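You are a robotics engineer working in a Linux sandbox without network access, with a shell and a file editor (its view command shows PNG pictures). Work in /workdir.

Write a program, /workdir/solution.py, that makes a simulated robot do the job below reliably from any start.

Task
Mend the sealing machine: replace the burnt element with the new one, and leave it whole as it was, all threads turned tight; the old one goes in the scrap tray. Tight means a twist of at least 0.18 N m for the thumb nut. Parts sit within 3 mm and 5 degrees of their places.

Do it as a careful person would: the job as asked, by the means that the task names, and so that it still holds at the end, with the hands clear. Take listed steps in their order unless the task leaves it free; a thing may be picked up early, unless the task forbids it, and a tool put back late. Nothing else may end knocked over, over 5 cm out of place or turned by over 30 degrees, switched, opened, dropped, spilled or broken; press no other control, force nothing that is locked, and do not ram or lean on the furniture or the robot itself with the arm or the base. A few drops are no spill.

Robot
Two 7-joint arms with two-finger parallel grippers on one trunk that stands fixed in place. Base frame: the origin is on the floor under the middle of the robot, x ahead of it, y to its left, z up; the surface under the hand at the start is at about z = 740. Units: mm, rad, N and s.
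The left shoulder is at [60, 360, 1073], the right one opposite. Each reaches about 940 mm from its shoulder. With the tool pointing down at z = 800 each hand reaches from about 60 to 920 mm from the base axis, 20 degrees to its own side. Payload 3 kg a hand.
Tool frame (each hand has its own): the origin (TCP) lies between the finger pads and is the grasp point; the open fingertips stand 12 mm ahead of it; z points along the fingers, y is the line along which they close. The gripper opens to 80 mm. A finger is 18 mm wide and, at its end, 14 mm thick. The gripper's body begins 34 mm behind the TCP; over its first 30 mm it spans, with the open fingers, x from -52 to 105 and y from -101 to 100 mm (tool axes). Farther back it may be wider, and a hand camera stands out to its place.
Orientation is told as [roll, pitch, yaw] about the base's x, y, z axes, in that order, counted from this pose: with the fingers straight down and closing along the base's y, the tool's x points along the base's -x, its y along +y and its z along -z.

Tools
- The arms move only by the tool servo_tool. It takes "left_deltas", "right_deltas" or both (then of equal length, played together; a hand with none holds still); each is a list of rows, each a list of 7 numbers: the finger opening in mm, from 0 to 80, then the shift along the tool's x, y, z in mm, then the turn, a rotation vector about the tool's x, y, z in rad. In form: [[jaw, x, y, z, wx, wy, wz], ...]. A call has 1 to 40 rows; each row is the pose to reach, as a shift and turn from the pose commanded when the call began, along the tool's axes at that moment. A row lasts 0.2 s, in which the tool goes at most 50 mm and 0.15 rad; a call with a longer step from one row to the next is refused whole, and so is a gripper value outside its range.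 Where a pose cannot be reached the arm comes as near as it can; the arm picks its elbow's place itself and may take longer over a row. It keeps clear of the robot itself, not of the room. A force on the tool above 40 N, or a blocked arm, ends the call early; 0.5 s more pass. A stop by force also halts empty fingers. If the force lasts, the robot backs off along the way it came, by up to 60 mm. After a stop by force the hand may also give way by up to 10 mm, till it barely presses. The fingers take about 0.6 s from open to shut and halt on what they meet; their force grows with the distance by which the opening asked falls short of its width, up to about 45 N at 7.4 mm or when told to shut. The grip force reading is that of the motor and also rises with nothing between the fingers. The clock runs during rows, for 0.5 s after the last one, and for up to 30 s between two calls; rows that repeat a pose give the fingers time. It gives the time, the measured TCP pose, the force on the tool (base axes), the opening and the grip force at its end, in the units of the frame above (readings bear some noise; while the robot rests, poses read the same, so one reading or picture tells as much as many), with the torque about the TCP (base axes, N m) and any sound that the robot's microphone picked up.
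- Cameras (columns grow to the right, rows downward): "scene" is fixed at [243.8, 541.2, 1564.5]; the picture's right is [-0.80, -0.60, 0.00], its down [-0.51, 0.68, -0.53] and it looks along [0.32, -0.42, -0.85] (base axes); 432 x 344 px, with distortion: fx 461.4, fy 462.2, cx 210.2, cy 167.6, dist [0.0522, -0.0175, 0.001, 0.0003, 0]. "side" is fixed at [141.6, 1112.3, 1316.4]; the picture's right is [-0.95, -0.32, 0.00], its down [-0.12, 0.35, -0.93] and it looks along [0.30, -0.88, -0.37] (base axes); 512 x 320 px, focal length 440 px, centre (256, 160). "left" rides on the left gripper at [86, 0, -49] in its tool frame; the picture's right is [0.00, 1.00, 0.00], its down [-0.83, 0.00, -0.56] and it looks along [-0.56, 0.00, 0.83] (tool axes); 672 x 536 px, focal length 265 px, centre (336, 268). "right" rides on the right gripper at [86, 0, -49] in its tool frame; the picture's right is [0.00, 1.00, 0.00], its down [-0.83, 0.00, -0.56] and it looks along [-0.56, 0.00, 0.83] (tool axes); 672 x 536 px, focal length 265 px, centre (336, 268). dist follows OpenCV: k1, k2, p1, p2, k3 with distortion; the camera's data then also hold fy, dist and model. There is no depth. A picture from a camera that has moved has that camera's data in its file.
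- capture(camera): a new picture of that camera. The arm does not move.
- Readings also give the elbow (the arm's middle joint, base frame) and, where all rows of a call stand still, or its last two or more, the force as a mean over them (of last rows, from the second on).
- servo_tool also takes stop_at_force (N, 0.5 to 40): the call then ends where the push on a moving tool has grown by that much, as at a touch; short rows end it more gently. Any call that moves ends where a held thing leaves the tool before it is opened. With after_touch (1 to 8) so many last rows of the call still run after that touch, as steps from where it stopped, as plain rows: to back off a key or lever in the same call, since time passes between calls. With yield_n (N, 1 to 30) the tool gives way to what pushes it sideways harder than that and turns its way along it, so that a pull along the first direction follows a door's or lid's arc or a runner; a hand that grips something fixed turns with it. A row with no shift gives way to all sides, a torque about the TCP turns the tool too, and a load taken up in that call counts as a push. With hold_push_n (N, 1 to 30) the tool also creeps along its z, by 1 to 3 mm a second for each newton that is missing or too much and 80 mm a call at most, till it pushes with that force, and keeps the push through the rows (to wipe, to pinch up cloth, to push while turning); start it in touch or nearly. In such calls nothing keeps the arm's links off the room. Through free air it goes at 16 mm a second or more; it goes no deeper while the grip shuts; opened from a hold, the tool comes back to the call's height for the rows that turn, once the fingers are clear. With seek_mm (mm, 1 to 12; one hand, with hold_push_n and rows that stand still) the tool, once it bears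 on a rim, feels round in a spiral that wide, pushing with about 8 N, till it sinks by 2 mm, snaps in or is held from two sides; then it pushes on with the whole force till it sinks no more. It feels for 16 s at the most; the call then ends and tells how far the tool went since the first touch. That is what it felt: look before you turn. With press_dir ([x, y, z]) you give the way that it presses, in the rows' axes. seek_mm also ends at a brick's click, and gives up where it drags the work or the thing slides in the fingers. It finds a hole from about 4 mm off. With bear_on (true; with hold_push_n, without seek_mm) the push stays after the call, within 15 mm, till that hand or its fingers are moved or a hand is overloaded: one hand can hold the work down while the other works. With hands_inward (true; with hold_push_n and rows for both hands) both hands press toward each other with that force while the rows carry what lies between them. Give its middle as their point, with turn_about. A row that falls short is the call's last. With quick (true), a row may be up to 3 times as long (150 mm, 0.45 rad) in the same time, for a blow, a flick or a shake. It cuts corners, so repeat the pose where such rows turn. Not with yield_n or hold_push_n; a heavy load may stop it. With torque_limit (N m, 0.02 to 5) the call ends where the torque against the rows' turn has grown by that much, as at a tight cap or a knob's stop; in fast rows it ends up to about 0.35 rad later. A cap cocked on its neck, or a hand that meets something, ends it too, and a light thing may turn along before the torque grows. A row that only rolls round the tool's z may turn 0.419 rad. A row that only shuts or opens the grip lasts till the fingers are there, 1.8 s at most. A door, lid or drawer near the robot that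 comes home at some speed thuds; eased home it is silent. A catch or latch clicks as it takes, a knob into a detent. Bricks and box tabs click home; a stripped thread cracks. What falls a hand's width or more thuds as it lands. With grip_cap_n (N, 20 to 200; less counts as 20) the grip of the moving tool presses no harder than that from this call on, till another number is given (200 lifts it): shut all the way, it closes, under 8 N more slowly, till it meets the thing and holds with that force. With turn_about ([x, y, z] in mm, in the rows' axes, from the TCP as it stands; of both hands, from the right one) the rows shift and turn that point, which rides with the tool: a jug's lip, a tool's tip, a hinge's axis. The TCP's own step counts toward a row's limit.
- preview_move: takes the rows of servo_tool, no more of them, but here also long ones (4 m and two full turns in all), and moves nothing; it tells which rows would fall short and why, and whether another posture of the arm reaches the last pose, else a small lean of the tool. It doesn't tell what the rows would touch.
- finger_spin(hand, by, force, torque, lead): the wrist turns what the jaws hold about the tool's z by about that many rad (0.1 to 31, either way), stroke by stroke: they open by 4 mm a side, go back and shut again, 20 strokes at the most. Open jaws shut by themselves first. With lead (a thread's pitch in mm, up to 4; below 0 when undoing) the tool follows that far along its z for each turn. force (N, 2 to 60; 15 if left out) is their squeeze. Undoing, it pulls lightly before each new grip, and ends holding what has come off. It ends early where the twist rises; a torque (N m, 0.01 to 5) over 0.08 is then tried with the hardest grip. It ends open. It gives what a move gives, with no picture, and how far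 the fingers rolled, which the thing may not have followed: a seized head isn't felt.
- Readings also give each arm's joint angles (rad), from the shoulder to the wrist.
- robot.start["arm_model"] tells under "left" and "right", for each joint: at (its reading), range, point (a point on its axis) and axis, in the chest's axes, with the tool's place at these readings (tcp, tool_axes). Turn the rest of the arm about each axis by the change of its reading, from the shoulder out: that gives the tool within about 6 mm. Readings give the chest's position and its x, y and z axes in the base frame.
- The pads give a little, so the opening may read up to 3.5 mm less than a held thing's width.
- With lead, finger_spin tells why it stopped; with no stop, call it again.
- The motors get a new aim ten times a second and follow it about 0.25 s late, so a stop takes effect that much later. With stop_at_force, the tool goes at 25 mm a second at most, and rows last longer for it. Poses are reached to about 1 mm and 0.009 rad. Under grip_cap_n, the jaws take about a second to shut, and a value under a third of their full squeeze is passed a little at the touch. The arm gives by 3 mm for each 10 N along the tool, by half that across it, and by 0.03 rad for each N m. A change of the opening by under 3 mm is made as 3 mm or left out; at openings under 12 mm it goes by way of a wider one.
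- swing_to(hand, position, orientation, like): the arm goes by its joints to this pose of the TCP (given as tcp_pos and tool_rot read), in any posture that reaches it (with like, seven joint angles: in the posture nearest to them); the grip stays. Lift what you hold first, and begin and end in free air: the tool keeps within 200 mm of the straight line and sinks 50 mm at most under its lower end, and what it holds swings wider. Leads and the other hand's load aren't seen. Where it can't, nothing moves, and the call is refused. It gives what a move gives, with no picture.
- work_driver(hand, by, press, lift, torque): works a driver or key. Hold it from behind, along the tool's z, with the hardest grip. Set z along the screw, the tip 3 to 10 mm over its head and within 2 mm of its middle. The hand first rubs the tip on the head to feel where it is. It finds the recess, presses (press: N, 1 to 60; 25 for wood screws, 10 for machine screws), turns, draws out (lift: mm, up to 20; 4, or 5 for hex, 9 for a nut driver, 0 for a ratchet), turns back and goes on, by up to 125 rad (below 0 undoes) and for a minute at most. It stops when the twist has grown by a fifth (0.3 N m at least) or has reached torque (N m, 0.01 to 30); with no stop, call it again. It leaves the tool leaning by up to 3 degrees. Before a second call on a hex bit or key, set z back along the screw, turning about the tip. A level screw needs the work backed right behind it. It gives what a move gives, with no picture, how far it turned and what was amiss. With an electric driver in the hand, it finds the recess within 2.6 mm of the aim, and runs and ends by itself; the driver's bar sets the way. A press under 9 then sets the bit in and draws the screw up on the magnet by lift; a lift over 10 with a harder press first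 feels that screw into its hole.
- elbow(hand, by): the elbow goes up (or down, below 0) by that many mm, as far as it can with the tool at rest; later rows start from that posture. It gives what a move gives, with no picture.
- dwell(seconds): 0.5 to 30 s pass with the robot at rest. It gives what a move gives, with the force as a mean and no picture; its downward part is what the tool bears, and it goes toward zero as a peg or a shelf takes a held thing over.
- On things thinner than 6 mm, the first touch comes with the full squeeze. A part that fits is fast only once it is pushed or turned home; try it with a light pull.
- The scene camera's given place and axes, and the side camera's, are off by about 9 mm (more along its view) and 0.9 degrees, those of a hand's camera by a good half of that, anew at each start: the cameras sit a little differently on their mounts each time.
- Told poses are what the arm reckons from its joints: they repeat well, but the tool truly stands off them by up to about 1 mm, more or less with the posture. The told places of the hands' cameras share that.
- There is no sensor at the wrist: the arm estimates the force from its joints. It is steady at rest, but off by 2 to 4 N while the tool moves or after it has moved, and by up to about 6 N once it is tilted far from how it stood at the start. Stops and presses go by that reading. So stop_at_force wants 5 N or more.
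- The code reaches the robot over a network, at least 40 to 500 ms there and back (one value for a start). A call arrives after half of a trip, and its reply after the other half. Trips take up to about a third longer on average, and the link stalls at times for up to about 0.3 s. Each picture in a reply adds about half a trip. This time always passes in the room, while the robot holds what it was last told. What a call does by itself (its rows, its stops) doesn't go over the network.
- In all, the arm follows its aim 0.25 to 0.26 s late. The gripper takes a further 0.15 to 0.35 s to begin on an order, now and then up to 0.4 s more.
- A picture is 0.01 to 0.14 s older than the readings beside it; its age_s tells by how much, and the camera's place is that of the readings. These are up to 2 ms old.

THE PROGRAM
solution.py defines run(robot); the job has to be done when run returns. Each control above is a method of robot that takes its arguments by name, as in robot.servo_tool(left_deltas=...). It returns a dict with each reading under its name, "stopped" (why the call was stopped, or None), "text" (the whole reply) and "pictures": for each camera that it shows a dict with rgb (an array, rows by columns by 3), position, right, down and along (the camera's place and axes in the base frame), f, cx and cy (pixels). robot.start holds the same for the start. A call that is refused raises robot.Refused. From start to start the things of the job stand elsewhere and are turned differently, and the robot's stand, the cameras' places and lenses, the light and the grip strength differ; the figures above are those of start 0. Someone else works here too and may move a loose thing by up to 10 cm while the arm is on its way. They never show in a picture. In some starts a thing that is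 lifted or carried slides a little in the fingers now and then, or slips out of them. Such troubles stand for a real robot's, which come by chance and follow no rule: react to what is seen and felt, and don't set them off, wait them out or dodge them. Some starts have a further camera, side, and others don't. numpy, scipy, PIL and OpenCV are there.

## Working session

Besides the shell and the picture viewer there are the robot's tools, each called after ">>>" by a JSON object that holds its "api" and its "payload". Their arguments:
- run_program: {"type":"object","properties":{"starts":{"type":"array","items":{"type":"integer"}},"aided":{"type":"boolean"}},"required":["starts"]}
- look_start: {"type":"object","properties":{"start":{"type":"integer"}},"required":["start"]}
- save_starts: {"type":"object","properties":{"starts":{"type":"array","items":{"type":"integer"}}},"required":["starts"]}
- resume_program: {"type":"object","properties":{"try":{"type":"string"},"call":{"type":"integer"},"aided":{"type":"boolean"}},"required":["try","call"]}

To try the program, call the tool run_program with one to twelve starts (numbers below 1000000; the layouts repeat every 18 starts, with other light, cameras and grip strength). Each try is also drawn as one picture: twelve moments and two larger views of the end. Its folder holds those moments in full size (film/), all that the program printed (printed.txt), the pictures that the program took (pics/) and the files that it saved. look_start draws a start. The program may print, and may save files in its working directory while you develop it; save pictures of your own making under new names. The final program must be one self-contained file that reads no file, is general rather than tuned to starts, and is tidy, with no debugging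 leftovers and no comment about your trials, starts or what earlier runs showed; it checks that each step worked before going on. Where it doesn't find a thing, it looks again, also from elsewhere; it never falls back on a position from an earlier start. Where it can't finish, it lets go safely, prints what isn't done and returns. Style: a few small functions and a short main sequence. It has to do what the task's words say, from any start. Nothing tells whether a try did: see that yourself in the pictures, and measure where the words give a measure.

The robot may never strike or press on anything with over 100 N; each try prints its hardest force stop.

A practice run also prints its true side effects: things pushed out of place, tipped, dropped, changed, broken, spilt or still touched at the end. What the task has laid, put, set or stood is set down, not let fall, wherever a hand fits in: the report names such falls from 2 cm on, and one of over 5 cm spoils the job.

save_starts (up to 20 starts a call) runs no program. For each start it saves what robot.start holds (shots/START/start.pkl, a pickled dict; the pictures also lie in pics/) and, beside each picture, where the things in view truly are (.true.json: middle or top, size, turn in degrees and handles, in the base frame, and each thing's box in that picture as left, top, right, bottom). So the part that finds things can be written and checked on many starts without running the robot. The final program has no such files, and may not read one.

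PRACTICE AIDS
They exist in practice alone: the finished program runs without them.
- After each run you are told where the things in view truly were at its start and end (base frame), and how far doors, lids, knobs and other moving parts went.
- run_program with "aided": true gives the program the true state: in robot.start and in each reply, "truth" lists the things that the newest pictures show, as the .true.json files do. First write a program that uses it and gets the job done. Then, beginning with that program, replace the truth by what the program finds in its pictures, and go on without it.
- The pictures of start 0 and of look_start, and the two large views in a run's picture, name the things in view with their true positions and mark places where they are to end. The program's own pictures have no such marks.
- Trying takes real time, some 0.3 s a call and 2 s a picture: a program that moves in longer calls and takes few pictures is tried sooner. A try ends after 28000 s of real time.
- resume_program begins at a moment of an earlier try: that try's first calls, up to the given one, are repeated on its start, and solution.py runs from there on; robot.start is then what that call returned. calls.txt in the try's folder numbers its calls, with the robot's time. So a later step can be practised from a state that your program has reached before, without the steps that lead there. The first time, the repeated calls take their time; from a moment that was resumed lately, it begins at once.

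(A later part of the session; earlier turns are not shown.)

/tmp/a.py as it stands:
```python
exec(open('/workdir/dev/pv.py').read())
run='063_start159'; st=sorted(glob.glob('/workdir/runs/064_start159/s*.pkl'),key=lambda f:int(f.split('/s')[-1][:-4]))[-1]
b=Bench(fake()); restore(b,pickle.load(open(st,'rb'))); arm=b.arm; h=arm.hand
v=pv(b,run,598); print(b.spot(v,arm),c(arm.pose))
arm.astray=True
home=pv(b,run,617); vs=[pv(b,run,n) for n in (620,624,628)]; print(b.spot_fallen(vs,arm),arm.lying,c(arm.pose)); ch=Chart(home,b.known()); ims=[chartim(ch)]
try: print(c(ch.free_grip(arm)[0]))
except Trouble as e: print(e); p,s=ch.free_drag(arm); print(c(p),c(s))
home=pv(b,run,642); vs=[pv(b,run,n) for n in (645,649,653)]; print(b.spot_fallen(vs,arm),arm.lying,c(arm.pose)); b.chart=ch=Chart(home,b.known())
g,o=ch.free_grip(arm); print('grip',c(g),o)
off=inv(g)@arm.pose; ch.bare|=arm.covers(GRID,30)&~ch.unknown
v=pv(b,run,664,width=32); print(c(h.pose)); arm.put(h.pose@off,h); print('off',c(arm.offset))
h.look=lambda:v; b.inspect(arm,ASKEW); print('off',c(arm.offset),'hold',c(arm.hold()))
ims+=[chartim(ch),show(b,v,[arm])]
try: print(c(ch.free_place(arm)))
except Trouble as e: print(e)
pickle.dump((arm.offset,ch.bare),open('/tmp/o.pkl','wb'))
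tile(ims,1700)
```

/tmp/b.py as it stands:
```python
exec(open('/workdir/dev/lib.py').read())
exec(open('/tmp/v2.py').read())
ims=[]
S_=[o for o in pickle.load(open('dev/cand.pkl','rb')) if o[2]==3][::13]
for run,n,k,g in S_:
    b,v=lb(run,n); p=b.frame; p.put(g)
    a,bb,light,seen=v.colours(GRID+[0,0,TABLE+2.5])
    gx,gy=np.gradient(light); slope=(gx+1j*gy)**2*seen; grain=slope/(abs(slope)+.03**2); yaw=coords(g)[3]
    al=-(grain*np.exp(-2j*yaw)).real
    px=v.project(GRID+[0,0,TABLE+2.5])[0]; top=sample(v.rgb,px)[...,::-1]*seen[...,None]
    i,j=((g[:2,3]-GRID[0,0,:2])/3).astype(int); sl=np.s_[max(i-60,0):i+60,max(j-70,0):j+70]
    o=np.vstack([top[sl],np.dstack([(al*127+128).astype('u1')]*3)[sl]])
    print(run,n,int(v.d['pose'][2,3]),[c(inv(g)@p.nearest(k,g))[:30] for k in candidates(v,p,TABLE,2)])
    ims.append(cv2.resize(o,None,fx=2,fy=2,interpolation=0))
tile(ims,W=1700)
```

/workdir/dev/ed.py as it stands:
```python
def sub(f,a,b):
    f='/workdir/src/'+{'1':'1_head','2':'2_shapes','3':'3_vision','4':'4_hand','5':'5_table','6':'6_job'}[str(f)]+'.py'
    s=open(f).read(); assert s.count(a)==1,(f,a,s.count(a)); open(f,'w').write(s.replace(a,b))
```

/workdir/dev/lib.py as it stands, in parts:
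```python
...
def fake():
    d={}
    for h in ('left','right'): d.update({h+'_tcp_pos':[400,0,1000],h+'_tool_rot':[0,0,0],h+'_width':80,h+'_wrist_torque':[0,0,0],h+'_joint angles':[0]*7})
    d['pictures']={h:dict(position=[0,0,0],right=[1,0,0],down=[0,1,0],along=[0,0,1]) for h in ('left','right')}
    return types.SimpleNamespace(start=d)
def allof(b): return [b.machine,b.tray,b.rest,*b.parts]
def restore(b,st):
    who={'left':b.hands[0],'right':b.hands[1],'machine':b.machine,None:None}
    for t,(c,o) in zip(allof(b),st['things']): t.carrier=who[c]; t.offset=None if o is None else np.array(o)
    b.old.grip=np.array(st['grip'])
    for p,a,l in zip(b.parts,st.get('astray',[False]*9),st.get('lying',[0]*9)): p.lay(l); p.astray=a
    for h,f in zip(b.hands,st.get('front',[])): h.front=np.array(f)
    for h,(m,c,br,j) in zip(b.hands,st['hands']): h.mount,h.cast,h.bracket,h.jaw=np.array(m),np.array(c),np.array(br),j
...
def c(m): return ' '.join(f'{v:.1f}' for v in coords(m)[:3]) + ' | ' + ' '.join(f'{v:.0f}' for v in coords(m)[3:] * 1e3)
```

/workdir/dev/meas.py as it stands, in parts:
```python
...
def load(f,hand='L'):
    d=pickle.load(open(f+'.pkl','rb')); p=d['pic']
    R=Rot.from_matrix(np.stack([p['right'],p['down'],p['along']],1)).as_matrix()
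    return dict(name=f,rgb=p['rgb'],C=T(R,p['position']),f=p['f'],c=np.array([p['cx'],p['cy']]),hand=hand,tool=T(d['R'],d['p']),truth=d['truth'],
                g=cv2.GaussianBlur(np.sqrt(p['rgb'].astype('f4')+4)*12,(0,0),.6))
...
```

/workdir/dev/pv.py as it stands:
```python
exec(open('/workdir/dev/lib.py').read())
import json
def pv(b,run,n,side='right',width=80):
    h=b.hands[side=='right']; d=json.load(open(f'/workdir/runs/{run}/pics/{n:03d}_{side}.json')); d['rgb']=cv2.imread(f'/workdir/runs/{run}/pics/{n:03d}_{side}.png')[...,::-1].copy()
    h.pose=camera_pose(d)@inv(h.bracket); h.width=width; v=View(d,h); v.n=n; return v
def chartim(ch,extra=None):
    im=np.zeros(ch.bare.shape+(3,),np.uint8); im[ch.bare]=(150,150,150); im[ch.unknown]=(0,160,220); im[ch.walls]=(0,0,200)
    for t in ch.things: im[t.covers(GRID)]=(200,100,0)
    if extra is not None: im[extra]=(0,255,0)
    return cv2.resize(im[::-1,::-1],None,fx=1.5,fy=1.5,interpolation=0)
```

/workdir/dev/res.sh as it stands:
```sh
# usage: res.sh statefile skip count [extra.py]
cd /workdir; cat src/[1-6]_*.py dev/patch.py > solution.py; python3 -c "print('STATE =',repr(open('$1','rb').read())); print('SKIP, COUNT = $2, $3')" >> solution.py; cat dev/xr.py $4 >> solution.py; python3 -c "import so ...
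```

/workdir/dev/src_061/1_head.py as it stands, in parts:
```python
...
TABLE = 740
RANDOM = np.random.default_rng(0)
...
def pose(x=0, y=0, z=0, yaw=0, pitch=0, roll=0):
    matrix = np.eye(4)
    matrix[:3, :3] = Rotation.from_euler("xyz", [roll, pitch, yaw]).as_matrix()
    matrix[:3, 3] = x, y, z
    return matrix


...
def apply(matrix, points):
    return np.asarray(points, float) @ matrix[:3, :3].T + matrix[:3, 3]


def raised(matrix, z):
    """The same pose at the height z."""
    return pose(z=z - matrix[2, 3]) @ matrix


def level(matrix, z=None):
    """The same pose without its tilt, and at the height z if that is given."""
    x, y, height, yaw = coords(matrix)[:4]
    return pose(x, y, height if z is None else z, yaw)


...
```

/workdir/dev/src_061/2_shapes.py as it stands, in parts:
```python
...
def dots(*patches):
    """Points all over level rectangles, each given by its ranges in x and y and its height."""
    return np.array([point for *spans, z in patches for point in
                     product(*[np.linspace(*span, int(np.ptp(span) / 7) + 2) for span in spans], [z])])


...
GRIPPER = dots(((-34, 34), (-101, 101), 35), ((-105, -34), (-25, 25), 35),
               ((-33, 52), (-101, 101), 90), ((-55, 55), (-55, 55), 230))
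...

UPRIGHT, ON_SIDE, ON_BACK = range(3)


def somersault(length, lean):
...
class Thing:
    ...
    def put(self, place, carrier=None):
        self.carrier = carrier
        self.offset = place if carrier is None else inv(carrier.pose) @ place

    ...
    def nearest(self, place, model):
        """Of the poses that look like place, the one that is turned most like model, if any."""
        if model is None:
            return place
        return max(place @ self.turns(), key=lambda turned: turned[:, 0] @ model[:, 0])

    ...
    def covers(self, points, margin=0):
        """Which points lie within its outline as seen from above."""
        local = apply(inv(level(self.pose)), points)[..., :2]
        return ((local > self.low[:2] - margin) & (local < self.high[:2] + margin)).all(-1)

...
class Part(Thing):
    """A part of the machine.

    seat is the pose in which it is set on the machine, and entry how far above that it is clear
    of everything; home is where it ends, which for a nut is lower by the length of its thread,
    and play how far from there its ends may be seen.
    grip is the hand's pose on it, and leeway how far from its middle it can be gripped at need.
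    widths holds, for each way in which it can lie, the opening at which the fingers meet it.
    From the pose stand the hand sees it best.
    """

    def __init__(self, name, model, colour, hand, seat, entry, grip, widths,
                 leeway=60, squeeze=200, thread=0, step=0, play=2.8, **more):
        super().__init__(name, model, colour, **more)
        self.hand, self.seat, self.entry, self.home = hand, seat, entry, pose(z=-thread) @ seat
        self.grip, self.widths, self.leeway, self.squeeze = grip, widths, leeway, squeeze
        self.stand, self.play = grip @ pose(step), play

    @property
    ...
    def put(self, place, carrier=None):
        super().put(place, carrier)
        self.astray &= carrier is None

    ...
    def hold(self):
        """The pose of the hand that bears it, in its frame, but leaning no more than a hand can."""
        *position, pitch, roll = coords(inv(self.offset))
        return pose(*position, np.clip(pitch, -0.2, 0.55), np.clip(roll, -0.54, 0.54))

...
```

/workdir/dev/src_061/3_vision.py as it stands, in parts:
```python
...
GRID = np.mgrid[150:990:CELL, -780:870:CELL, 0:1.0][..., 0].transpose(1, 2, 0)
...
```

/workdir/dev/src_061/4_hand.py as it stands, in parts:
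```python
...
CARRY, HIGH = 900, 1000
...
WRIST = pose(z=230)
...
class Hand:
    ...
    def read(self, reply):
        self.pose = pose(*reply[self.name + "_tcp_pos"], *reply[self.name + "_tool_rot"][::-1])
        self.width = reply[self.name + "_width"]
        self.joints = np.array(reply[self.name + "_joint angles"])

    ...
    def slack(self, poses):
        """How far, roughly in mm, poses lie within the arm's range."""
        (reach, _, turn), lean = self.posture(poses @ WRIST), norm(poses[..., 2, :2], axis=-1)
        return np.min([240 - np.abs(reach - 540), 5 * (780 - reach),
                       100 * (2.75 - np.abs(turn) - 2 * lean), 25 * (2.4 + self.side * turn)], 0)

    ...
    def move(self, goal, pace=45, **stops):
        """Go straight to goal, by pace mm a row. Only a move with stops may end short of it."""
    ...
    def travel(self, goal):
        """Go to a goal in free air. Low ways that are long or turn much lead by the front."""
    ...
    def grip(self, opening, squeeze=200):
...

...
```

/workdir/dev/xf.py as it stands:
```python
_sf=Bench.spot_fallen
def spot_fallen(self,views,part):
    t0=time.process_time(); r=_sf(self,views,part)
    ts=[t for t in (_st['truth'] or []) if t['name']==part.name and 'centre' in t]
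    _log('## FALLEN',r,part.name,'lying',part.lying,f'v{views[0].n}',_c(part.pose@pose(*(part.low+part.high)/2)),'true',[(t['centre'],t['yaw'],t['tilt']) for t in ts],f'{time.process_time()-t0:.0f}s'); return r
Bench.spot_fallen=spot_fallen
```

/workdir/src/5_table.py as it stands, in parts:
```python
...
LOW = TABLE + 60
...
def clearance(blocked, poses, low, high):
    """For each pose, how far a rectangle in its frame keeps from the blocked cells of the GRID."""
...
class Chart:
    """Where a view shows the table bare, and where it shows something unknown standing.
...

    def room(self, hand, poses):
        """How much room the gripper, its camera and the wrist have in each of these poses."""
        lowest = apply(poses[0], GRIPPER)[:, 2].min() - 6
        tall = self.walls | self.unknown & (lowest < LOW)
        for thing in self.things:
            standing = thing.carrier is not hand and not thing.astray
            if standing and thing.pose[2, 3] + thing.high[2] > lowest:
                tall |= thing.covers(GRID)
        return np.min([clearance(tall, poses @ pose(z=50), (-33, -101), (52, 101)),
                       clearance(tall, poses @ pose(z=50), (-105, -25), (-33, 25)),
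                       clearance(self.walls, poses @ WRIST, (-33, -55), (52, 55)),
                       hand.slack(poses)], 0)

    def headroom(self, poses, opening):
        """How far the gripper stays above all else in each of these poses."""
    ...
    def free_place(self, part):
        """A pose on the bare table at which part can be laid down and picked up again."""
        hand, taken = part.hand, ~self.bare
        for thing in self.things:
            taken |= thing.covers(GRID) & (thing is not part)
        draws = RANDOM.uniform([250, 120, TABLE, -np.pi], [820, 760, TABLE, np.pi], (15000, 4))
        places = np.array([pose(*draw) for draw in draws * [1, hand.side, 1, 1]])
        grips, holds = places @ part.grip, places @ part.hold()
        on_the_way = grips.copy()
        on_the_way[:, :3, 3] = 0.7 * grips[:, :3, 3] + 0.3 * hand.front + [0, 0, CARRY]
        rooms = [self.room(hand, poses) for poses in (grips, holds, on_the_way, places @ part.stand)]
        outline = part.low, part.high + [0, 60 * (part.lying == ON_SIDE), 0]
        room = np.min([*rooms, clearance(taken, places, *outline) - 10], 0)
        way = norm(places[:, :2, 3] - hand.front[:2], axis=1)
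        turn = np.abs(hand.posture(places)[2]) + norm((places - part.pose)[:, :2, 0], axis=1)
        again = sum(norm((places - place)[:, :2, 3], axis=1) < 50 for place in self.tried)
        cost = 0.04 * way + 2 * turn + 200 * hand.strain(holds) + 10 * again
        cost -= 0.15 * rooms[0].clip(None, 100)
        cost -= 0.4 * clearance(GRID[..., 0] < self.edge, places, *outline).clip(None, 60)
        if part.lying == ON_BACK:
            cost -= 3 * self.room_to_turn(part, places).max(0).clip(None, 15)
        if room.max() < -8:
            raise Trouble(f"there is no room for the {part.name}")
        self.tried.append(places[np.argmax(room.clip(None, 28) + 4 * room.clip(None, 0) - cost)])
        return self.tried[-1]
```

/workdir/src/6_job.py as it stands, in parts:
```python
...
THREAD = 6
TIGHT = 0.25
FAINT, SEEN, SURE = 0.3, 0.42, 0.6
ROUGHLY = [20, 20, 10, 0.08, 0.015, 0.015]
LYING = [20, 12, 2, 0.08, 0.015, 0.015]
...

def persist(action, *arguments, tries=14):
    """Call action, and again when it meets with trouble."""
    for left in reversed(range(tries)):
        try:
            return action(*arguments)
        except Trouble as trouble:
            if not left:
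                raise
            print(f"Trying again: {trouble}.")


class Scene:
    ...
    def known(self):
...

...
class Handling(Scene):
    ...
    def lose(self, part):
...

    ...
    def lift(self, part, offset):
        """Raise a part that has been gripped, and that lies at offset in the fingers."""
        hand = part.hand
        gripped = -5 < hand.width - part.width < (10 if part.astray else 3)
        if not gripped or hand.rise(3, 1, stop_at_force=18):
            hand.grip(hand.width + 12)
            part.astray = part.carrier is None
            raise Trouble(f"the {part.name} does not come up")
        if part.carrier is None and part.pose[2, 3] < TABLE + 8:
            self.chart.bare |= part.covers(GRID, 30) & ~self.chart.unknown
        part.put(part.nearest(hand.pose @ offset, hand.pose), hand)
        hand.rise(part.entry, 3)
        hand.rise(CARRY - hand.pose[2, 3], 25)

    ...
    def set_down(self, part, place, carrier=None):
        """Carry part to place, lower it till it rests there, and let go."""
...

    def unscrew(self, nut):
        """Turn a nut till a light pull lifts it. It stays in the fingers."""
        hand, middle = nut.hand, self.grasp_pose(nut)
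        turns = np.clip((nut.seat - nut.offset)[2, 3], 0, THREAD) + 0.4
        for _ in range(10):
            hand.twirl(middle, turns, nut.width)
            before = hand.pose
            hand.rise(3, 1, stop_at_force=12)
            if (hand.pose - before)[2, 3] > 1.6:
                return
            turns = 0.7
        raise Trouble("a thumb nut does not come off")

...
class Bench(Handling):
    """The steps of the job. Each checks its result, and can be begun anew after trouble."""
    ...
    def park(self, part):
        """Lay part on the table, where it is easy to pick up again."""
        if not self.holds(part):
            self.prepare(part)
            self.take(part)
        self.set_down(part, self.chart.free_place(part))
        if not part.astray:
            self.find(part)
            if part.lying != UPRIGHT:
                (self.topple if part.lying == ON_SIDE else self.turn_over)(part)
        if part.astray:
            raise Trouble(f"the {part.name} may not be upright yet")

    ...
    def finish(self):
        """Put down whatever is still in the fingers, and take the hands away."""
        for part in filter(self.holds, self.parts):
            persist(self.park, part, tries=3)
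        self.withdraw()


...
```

View /workdir/v.png

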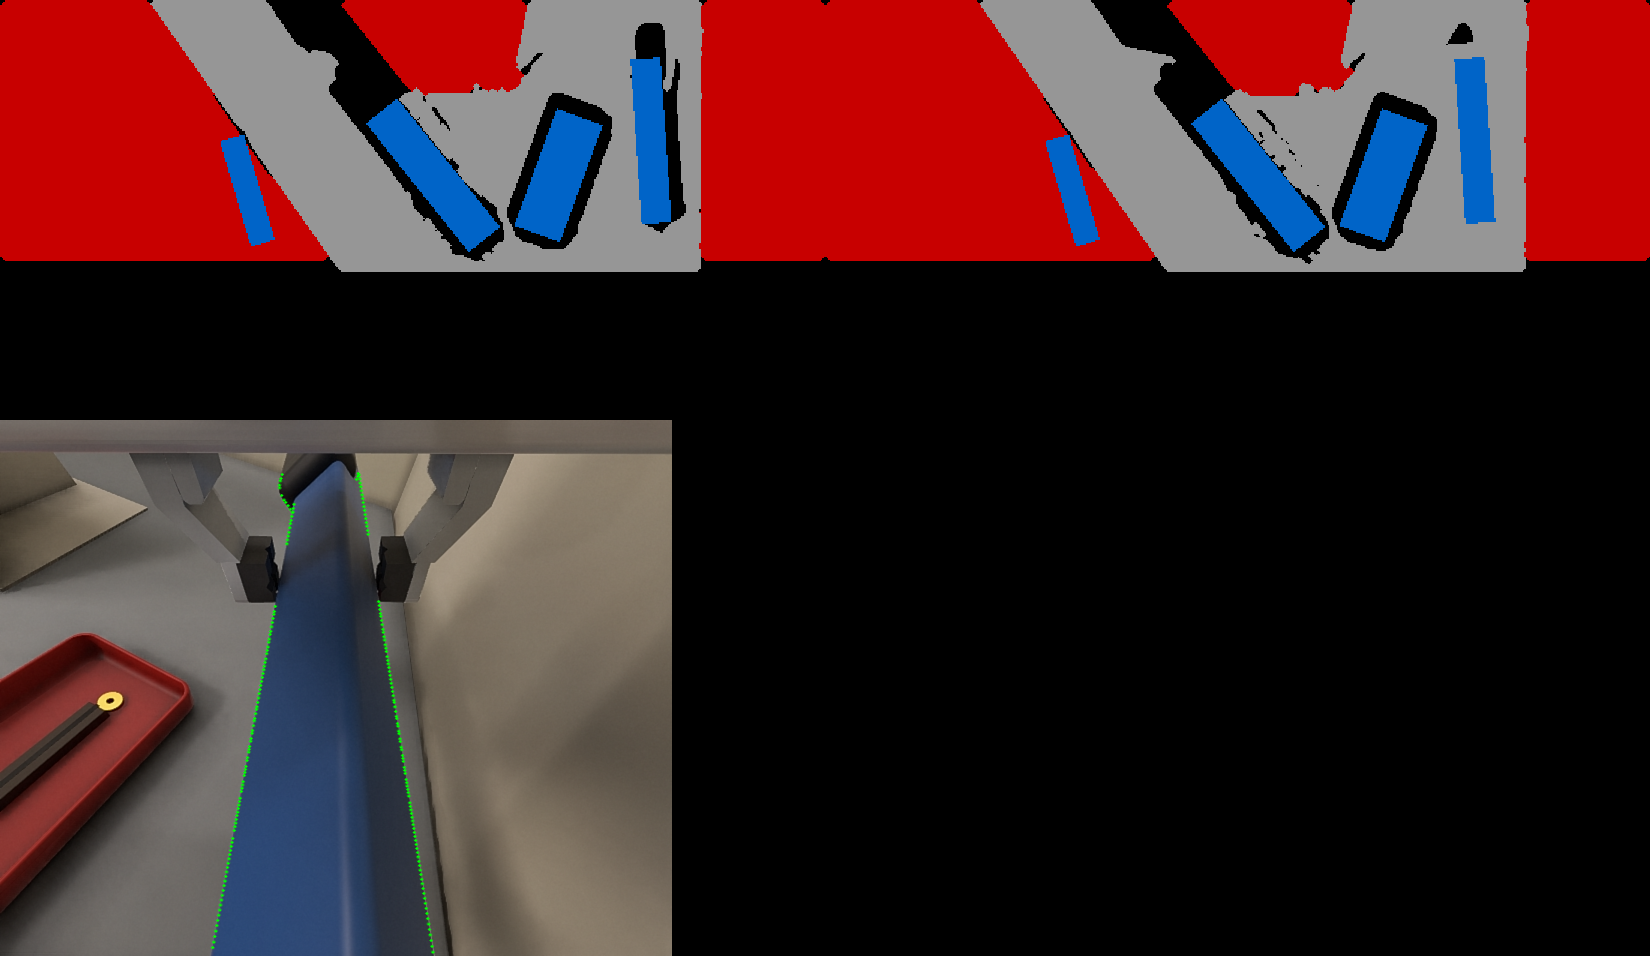

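```bash
cd /workdir; cp -r src dev/src_063; python3 - <<'E'
exec(open('dev/ed.py').read())
sub(5,'''    def room(self, hand, poses):
        """How much room the gripper, its camera and the wrist have in each of these poses."""
        lowest = apply(poses[0], GRIPPER)[:, 2].min() - 6
        tall = self.walls | self.unknown & (lowest < LOW)
        for thing in self.things:
            standing = thing.carrier is not hand and not thing.astray
            if standing and thing.pose[2, 3] + thing.high[2] > lowest:
                tall |= thing.covers(GRID)
        return np.min([clearance(tall, poses @ pose(z=50), (-33, -101), (52, 101)),
                       clearance(tall, poses @ pose(z=50), (-105, -25), (-33, 25)),
                       clearance(self.walls, poses @ WRIST, (-33, -55), (52, 55)),
                       hand.slack(poses)], 0)
''','''    def taller_than(self, height, hand):
        """The cells in which something stands higher than this, leaving out what hand bears."""
        tall = self.walls | self.unknown & (height < LOW)
        for thing in self.things:
            standing = thing.carrier is not hand and not thing.astray
            if standing and thing.pose[2, 3] + thing.high[2] > height:
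                tall |= thing.covers(GRID)
        return tall

    def room(self, hand, poses):
        """How much room the wrist, both halves of the gripper and its camera have in these poses."""
        rooms = [hand.slack(poses), clearance(self.walls, poses @ WRIST, (-33, -55), (52, 55))]
        for x, y in ((-33, 52), (-101, 0)), ((-33, 52), (0, 101)), ((-105, -33), (-25, 25)):
            lowest = apply(poses[0], dots((x, y, 35)))[:, 2].min() - 6
            rooms.append(clearance(self.taller_than(lowest, hand), poses @ pose(z=50), *zip(x, y)))
        return np.min(rooms, 0)
''')
sub(2,'''        self.stand, self.play = grip @ pose(step), play
''','''        self.stand, self.play, self.source = grip @ pose(step), play, None
''')
sub(2,'''    From the pose stand the hand sees it best.
''','''    From the pose stand the hand sees it best, and in the pose source it last took it up.
''')
sub(6,'''        part.put(part.nearest(hand.pose @ offset, hand.pose), hand)
''','''        part.put(part.nearest(hand.pose @ offset, hand.pose), hand)
        part.source = hand.pose
''')
sub(6,'''    def unscrew(self, nut):''','''    def put_back(self, part):
        """Lower part to where it was taken up, and let go."""
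        hand = part.hand
        hand.travel(raised(part.source, CARRY))
        hand.move(pose(z=-10) @ part.source, 3, stop_at_force=6)
        hand.grip(hand.width + 10, part.squeeze)
        self.lose(part)

    def unscrew(self, nut):''')
sub(6,'''            persist(self.park, part, tries=3)
''','''            try:
                self.set_down(part, self.chart.free_place(part))
            except Trouble:
                self.put_back(part)
''')
sub(6,'''def persist(action, *arguments, tries=14):
    """Call action, and again when it meets with trouble."""
    for left in reversed(range(tries)):''','''def persist(action, *arguments):
    """Call action, and again when it meets with trouble."""
    for left in reversed(range(TRIES)):''')
sub(6,'''TIGHT = 0.25
''','''TIGHT = 0.25
TRIES = 14
''')
E
cat >> /tmp/a.py <<'E'
import time
for k in range(4):
    t=time.time(); p=ch.free_place(arm); hp=(p@arm.hold())[None]; print(c(p),'room',ch.room(h,hp),ch.room(h,(p@arm.grip)[None]),'head',ch.headroom(hp,50),time.time()-t)
E
python3 /tmp/a.py; grep -n capture runs/063_start159/calls.txt | tail -12
```

```text
True 799.1 -406.8 740.1 | 69 -2 -1
True 0 720.7 -432.1 740.5 | 67 2 -1
the fingers cannot get at the press arm
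720.8 -432.1 797.9 | -1571 0 0 0.0 55.0 0.0 | 0 0 0
True 0 721.8 -430.1 746.6 | 73 22 -821
grip 720.9 -410.1 770.4 | 73 22 -250 52
720.5 -410.0 899.7 | 66 16 -246
off 0.0 -13.5 -28.0 | -0 0 -571
off -0.2 -13.3 -27.9 | 1 0 -571 hold 0.2 -3.9 30.7 | -1 0 540
there is no room for the press arm
552:552 1450.7 s capture
555:555 1455.4 s capture
559:559 1462.8 s capture
562:562 1468.9 s capture
565:565 1474.1 s capture
569:569 1481.0 s capture
573:573 1487.4 s capture
586:586 1538.8 s capture
589:589 1543.7 s capture
593:593 1550.4 s capture
597:597 1557.1 s capture
608:608 1609.4 s captureTraceback (most recent call last):
  File "/tmp/a.py", line 21, in <module>
    t=time.time(); p=ch.free_place(arm); hp=(p@arm.hold())[None]; print(c(p),'room',ch.room(h,hp),ch.room(h,(p@arm.grip)[None]),'head',ch.headroom(hp,50),time.time()-t)
                     ~~~~~~~~~~~~~^^^^^
  File "/workdir/src/5_table.py", line 142, in free_place
    raise Trouble(f"there is no room for the {part.name}")
Trouble: there is no room for the press arm
```

```bash
cd /workdir; python3 - <<'E'
s=open('/tmp/a.py').read(); s=s[:s.index('import time')]
s+='''
for v_ in (home,): pass
pickle.dump(dict(off=arm.offset,bare=ch.bare,unk=ch.unknown,walls=ch.walls,edge=ch.edge,st=[(None if t.carrier is None else t.carrier.name, None if t.offset is None else t.offset.tolist()) for t in allof(b)],hp=h.pose,stf=st),open('/tmp/o.pkl','wb'))
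'''
open('/tmp/a.py','w').write(s)
open('/tmp/b.py','w').write('''
exec(open('/workdir/dev/pv.py').read())
D=pickle.load(open('/tmp/o.pkl','rb')); st=pickle.load(open(D['stf'],'rb')); st['things']=D['st']; b=Bench(fake()); restore(b,st); arm=part=b.arm; h=hand=arm.hand; h.pose=D['hp']
ch=self=Chart.__new__(Chart); ch.bare,ch.unknown,ch.walls,ch.edge,ch.things,ch.tried=D['bare'],D['unk'],D['walls'],D['edge'],b.known(),[]
''')
E
python3 /tmp/a.py >/dev/null; cat /tmp/b.py > /tmp/c.py; cat >> /tmp/c.py <<'E'
taken=~ch.bare
for t in ch.things: taken|=t.covers(GRID)&(t is not part)
draws = RANDOM.uniform([400, 120, TABLE, -np.pi], [820, 560, TABLE, np.pi], (60000, 4))
places = np.array([pose(*draw) for draw in draws * [1, hand.side, 1, 1]])
grips, holds = places @ part.grip, places @ part.hold()
on_the_way = grips.copy(); on_the_way[:, :3, 3] = 0.7 * grips[:, :3, 3] + 0.3 * hand.front + [0, 0, CARRY]
R=np.array([*[self.room(hand, poses) for poses in (grips, holds, on_the_way, places @ part.stand)],clearance(taken, places, part.low,part.high) - 10, hand.slack(holds),clearance(self.walls, holds @ WRIST, (-33, -55), (52, 55))])
print(h.front,ch.edge,c(b.tray.pose),part.low,part.high)
for i in np.argsort(-R.min(0))[:6]: print(c(places[i]),R[:,i],ch.headroom(holds[i:i+1],50))
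print()
for i in np.argsort(-R[[0,2,3,4]].min(0))[:4]: print(c(places[i]),R[:,i],ch.headroom(holds[i:i+1],50))
for r in (.45,.35,.25):
    hh=places@pose(0.2,-3.9,30.7,0,0,r); rr=np.minimum(R[[0,2,3,4]].min(0),self.room(hand,hh)); i=rr.argmax(); print(r,c(places[i]),rr[i])
E
python3 /tmp/c.py
```

```text
[ 557 -250  900] 447.0 638.1 -248.0 740.0 | 2791 0 0 [-178.4  -30.     0. ] [151.7  30.   45.4]
623.9 -361.6 740.0 | -384 0 0 [57.   -6.   90.76 90.   -7.   77.01 -6.  ] [-660.34]
655.6 -366.8 740.0 | -339 0 0 [ 57.   -12.    87.21  84.    -7.    81.35 -12.  ] [-660.34]
625.4 -366.4 740.0 | -480 0 0 [ 54.08  -9.    90.    93.   -14.24  67.74  -9.  ] [-660.34]
749.7 -407.0 740.0 | 2729 0 0 [  9.65 -13.42  11.37 -15.   -13.   -13.32  68.54] [-137.73]
619.4 -374.8 740.0 | -549 0 0 [ 48.   -15.    84.    90.   -14.24  62.22 -15.  ] [-660.34]
620.3 -373.3 740.0 | -503 0 0 [ 49.48 -15.    87.    87.    -7.    66.86 -15.  ] [-660.34]

704.9 -410.7 740.0 | -86 0 0 [ 18.   -54.    63.29  24.    18.46  75.17 -54.  ] [-851.24]
662.7 -404.4 740.0 | -92 0 0 [ 21.84 -48.    70.61  30.15  17.    75.1  -48.  ] [-804.07]
651.6 -412.4 740.0 | -82 0 0 [ 18.   -54.    63.64  24.    17.    74.44 -54.  ] [-851.24]
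652.2 -410.4 740.0 | -72 0 0 [ 18.   -51.    66.    24.    17.    74.29 -51.  ] [-851.24]
0.45 630.2 -370.1 740.0 | -328 0 0 -3.0
0.35 660.1 -385.3 740.0 | -289 0 0 6.0
0.25 658.8 -404.9 740.0 | -2 0 0 11.0
```

```bash
cd /workdir; python3 - <<'E'
exec(open('dev/ed.py').read())
sub(2,'''        self.stand, self.play, self.source = grip @ pose(step), play, None
''','''        self.stand, self.play = grip @ pose(step), play
        self.source, self.tilt = None, TILT
''')
sub(2,'''    From the pose stand the hand sees it best, and in the pose source it last took it up.
''','''    From the pose stand the hand sees it best, and in the pose source it last took it up.
    tilt is how far the hand may lean sideways so as to set it down level.
''')
sub(2,'''np.clip(roll, -0.54, 0.54))''','''np.clip(roll, -self.tilt, self.tilt))''')
sub(2,'''UPRIGHT, ON_SIDE, ON_BACK = range(3)
''','''UPRIGHT, ON_SIDE, ON_BACK = range(3)
TILT = 0.54
''')
sub(6,'''        part.source = hand.pose
''','''        part.source, part.tilt = hand.pose, TILT
''')
sub(5,'''        if room.max() < -8:
            raise''','''        if room.max() < -8:
            part.tilt *= 0.8  # A hand that leans less needs less room.
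            raise''')
E
cat /tmp/b.py > /tmp/c.py; cat >> /tmp/c.py <<'E'
for rep in range(5):
    arm.tilt=TILT; ch.tried=[]
    for k in range(8):
        try: p=ch.free_place(arm); hp=(p@arm.hold())[None]; print(k,'%.2f'%arm.tilt,c(p),ch.room(h,hp)); break
        except Trouble: pass
E
time python3 /tmp/c.py
python3 - <<'E'
import pickle
exec(open('/workdir/dev/pv.py').read())
D=pickle.load(open('/tmp/o.pkl','rb')); st=pickle.load(open(D['stf'],'rb')); st['things']=D['st']
st['things'][3]=(None,pose(720.7,-405,740,0.067).tolist()); st['astray'][0]=True
for i,x in ((4,117),(5,-117)): print(st['things'][i][0],c(np.array(st['things'][i][1])))
st['things'][0]=(None,(pose(-0.6,0.6)@np.array(st['things'][0][1])).tolist())
pickle.dump(st,open('/workdir/dev/s159.pkl','wb'))
E
sh dev/res.sh dev/s159.pkl 13 1 dev/xf.py
```

```text
1 0.43 770.3 -382.5 740.0 | 611 0 0 [4.99]
1 0.43 781.0 -377.0 740.0 | 424 0 0 [6.]
1 0.43 644.8 -375.5 740.0 | -237 0 0 [-3.]
1 0.43 654.3 -375.9 740.0 | -386 0 0 [-3.]
1 0.43 771.3 -378.7 740.0 | 523 0 0 [9.]
machine 117.0 0.0 5.0 | 3142 0 0
machine -117.0 0.0 5.0 | 0 0 0
real	0m18.193s
user	0m16.914s
sys	0m1.436s
```

```bash
cd /workdir; ls; ls dev | head -100; wc -l src/*; tail -30 solution.py
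```

```text
dev
m_scene.png
pics
runs
shots
solution.py
src
start0
v.png
v1.png
v2.png
P1.pkl
P2.pkl
P3.pkl
R9.pkl
base.py
bias.py
br.py
br2.py
br3.py
build.sh
cal.pkl
cal0.py
cal011.pkl
cal1.pkl
cal1.py
cal2.pkl
cal2.py
cal3.pkl
cal3.py
cand.pkl
cand.py
cand_set.py
cov.py
cov2.py
dr.py
e1.py
e2.py
e3.py
e4.py
e5.py
e6.py
e7.py
e8.py
eb.py
ed.py
ex2.sh
exp.sh
fin.py
fit1.py
fit2.py
fit3.py
fit4.py
fo.py
g1.py
ih.py
ik.py
iy.py
lg.py
lib.py
meas.py
mm.py
mont.py
mv.py
patch.py
pv.py
raw.py
res.sh
s159.pkl
sl.py
solution_047.py
solution_063.py
src_022
src_026
src_032
src_034
src_036
src_037
src_044
src_047
src_059
src_061
src_063
t1.py
t10.py
t11.py
t12.py
t2.py
t3.py
t4.py
t5.py
t6.py
t7.py
t8.py
t9.py
tb.py
util.py
x1.py
x2.py
x3.py
xd.py
xf.py
xq.py
xr.py
xt.py
   60 src/1_head.py
  249 src/2_shapes.py
  207 src/3_vision.py
  159 src/4_hand.py
  145 src/5_table.py
  631 src/6_job.py
 1451 total
    st=pickle.loads(STATE); _st['bench']=b
    who={'left':b.hands[0],'right':b.hands[1],'machine':b.machine,None:None}
    for t,(c,o) in zip(_all(b),st['things']): t.carrier=who[c]; t.offset=None if o is None else np.array(o)
    for h,(m,c,br,j) in zip(b.hands,st['hands']): h.mount,h.cast,h.bracket,h.jaw=np.array(m),np.array(c),np.array(br),j
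    for h in b.hands:
        if 'v2' not in st and abs(h.bracket[0,3]+86)<2: h.bracket[:2,3]=-86,0
    for p,a in zip(b.parts,st.get('astray',[False]*9)): p.astray=a
    for p,a in zip(b.parts,st.get('lying',[0]*9)):
        p.lay(a)
        if p.offset is not None and p.pose[2,2]<0: p.put(level(p.pose,TABLE)); p.astray=True
    for h,f in zip(b.hands,st.get('front',[[480,300,900],[480,-250,900]])): h.front=np.array(f)
    if any(p.astray for p in b.parts):
        h=[p.hand for p in b.parts if p.astray][0]; b.withdraw(); b.chart=Chart(h.look(),b.known())
Bench.survey=_restore
_persist=persist; _k=[0]
def persist(action,*a,**k):
    if action.__name__ in ('park','scrap','refit','tighten','clamp'):
        _k[0]+=1
        if not SKIP<_k[0]<=SKIP+COUNT: return
    return _persist(action,*a,**k)
_run2=run
def run(robot):
    robot.start['pictures']={h:dict(position=[0,0,0],right=[1,0,0],down=[0,1,0],along=[0,0,1]) for h in ('left','right')}
    _run2(robot)
_sf=Bench.spot_fallen
def spot_fallen(self,views,part):
    t0=time.process_time(); r=_sf(self,views,part)
    ts=[t for t in (_st['truth'] or []) if t['name']==part.name and 'centre' in t]
    _log('## FALLEN',r,part.name,'lying',part.lying,f'v{views[0].n}',_c(part.pose@pose(*(part.low+part.high)/2)),'true',[(t['centre'],t['yaw'],t['tilt']) for t in ts],f'{time.process_time()-t0:.0f}s'); return r
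Bench.spot_fallen=spot_fallen
```

>>> {"api": "resume_program", "payload": {"try": "063_start159", "call": 586, "aided": true}}

```text
start 159: the program ran to its end; ended at 1740 s after 95 calls; force stops 0; side effects: none; picture: runs/065_start159/film.png
truly, at the start (base frame, mm): sealing machine middle [635.0, 7.0, 795.0], turned -142.0 degrees; new element middle [608.0, 375.0, 760.0], turned 16.0 degrees; tape cover middle [655.0, 14.0, 804.0], turned -142.0 degrees; clamp frame middle [655.0, 14.0, 805.0], turned -142.0 degrees; press arm middle [645.0, 6.0, 834.0], turned -142.0 degrees; thumb nut middle [747.0, 87.0, 809.0], turned -142.0 degrees; thumb nut middle [563.0, -58.0, 809.0], turned -142.0 degrees; burnt element middle [655.0, 14.0, 802.0], turned -142.0 degrees; scrap tray top [638.0, -247.0, 744.0], turned 70.0 degrees; spares rest middle [608.0, 375.0, 748.0], turned -74.0 degrees; scrap tray middle [638.0, -247.0, 752.0], turned -110.0 degrees; leaflet middle [945.0, 39.0, 873.0], turned -101.0 degrees
truly, at the end (base frame, mm): sealing machine middle [634.0, 8.0, 795.0], turned -141.0 degrees; new element middle [654.0, 15.0, 802.0], turned -141.0 degrees; tape cover middle [654.0, 14.0, 804.0], turned -142.0 degrees; clamp frame middle [655.0, 15.0, 805.0], turned -141.0 degrees; press arm middle [643.0, 7.0, 834.0], turned -142.0 degrees; thumb nut middle [745.0, 89.0, 809.0], turned -15.0 degrees; thumb nut middle [562.0, -57.0, 808.0], turned -147.0 degrees; burnt element middle [637.0, -247.0, 748.0], turned 160.0 degrees; scrap tray top [638.0, -247.0, 744.0], turned 70.0 degrees; spares rest middle [608.0, 375.0, 748.0], turned -74.0 degrees
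Trying again: there is no room for the press arm.
```

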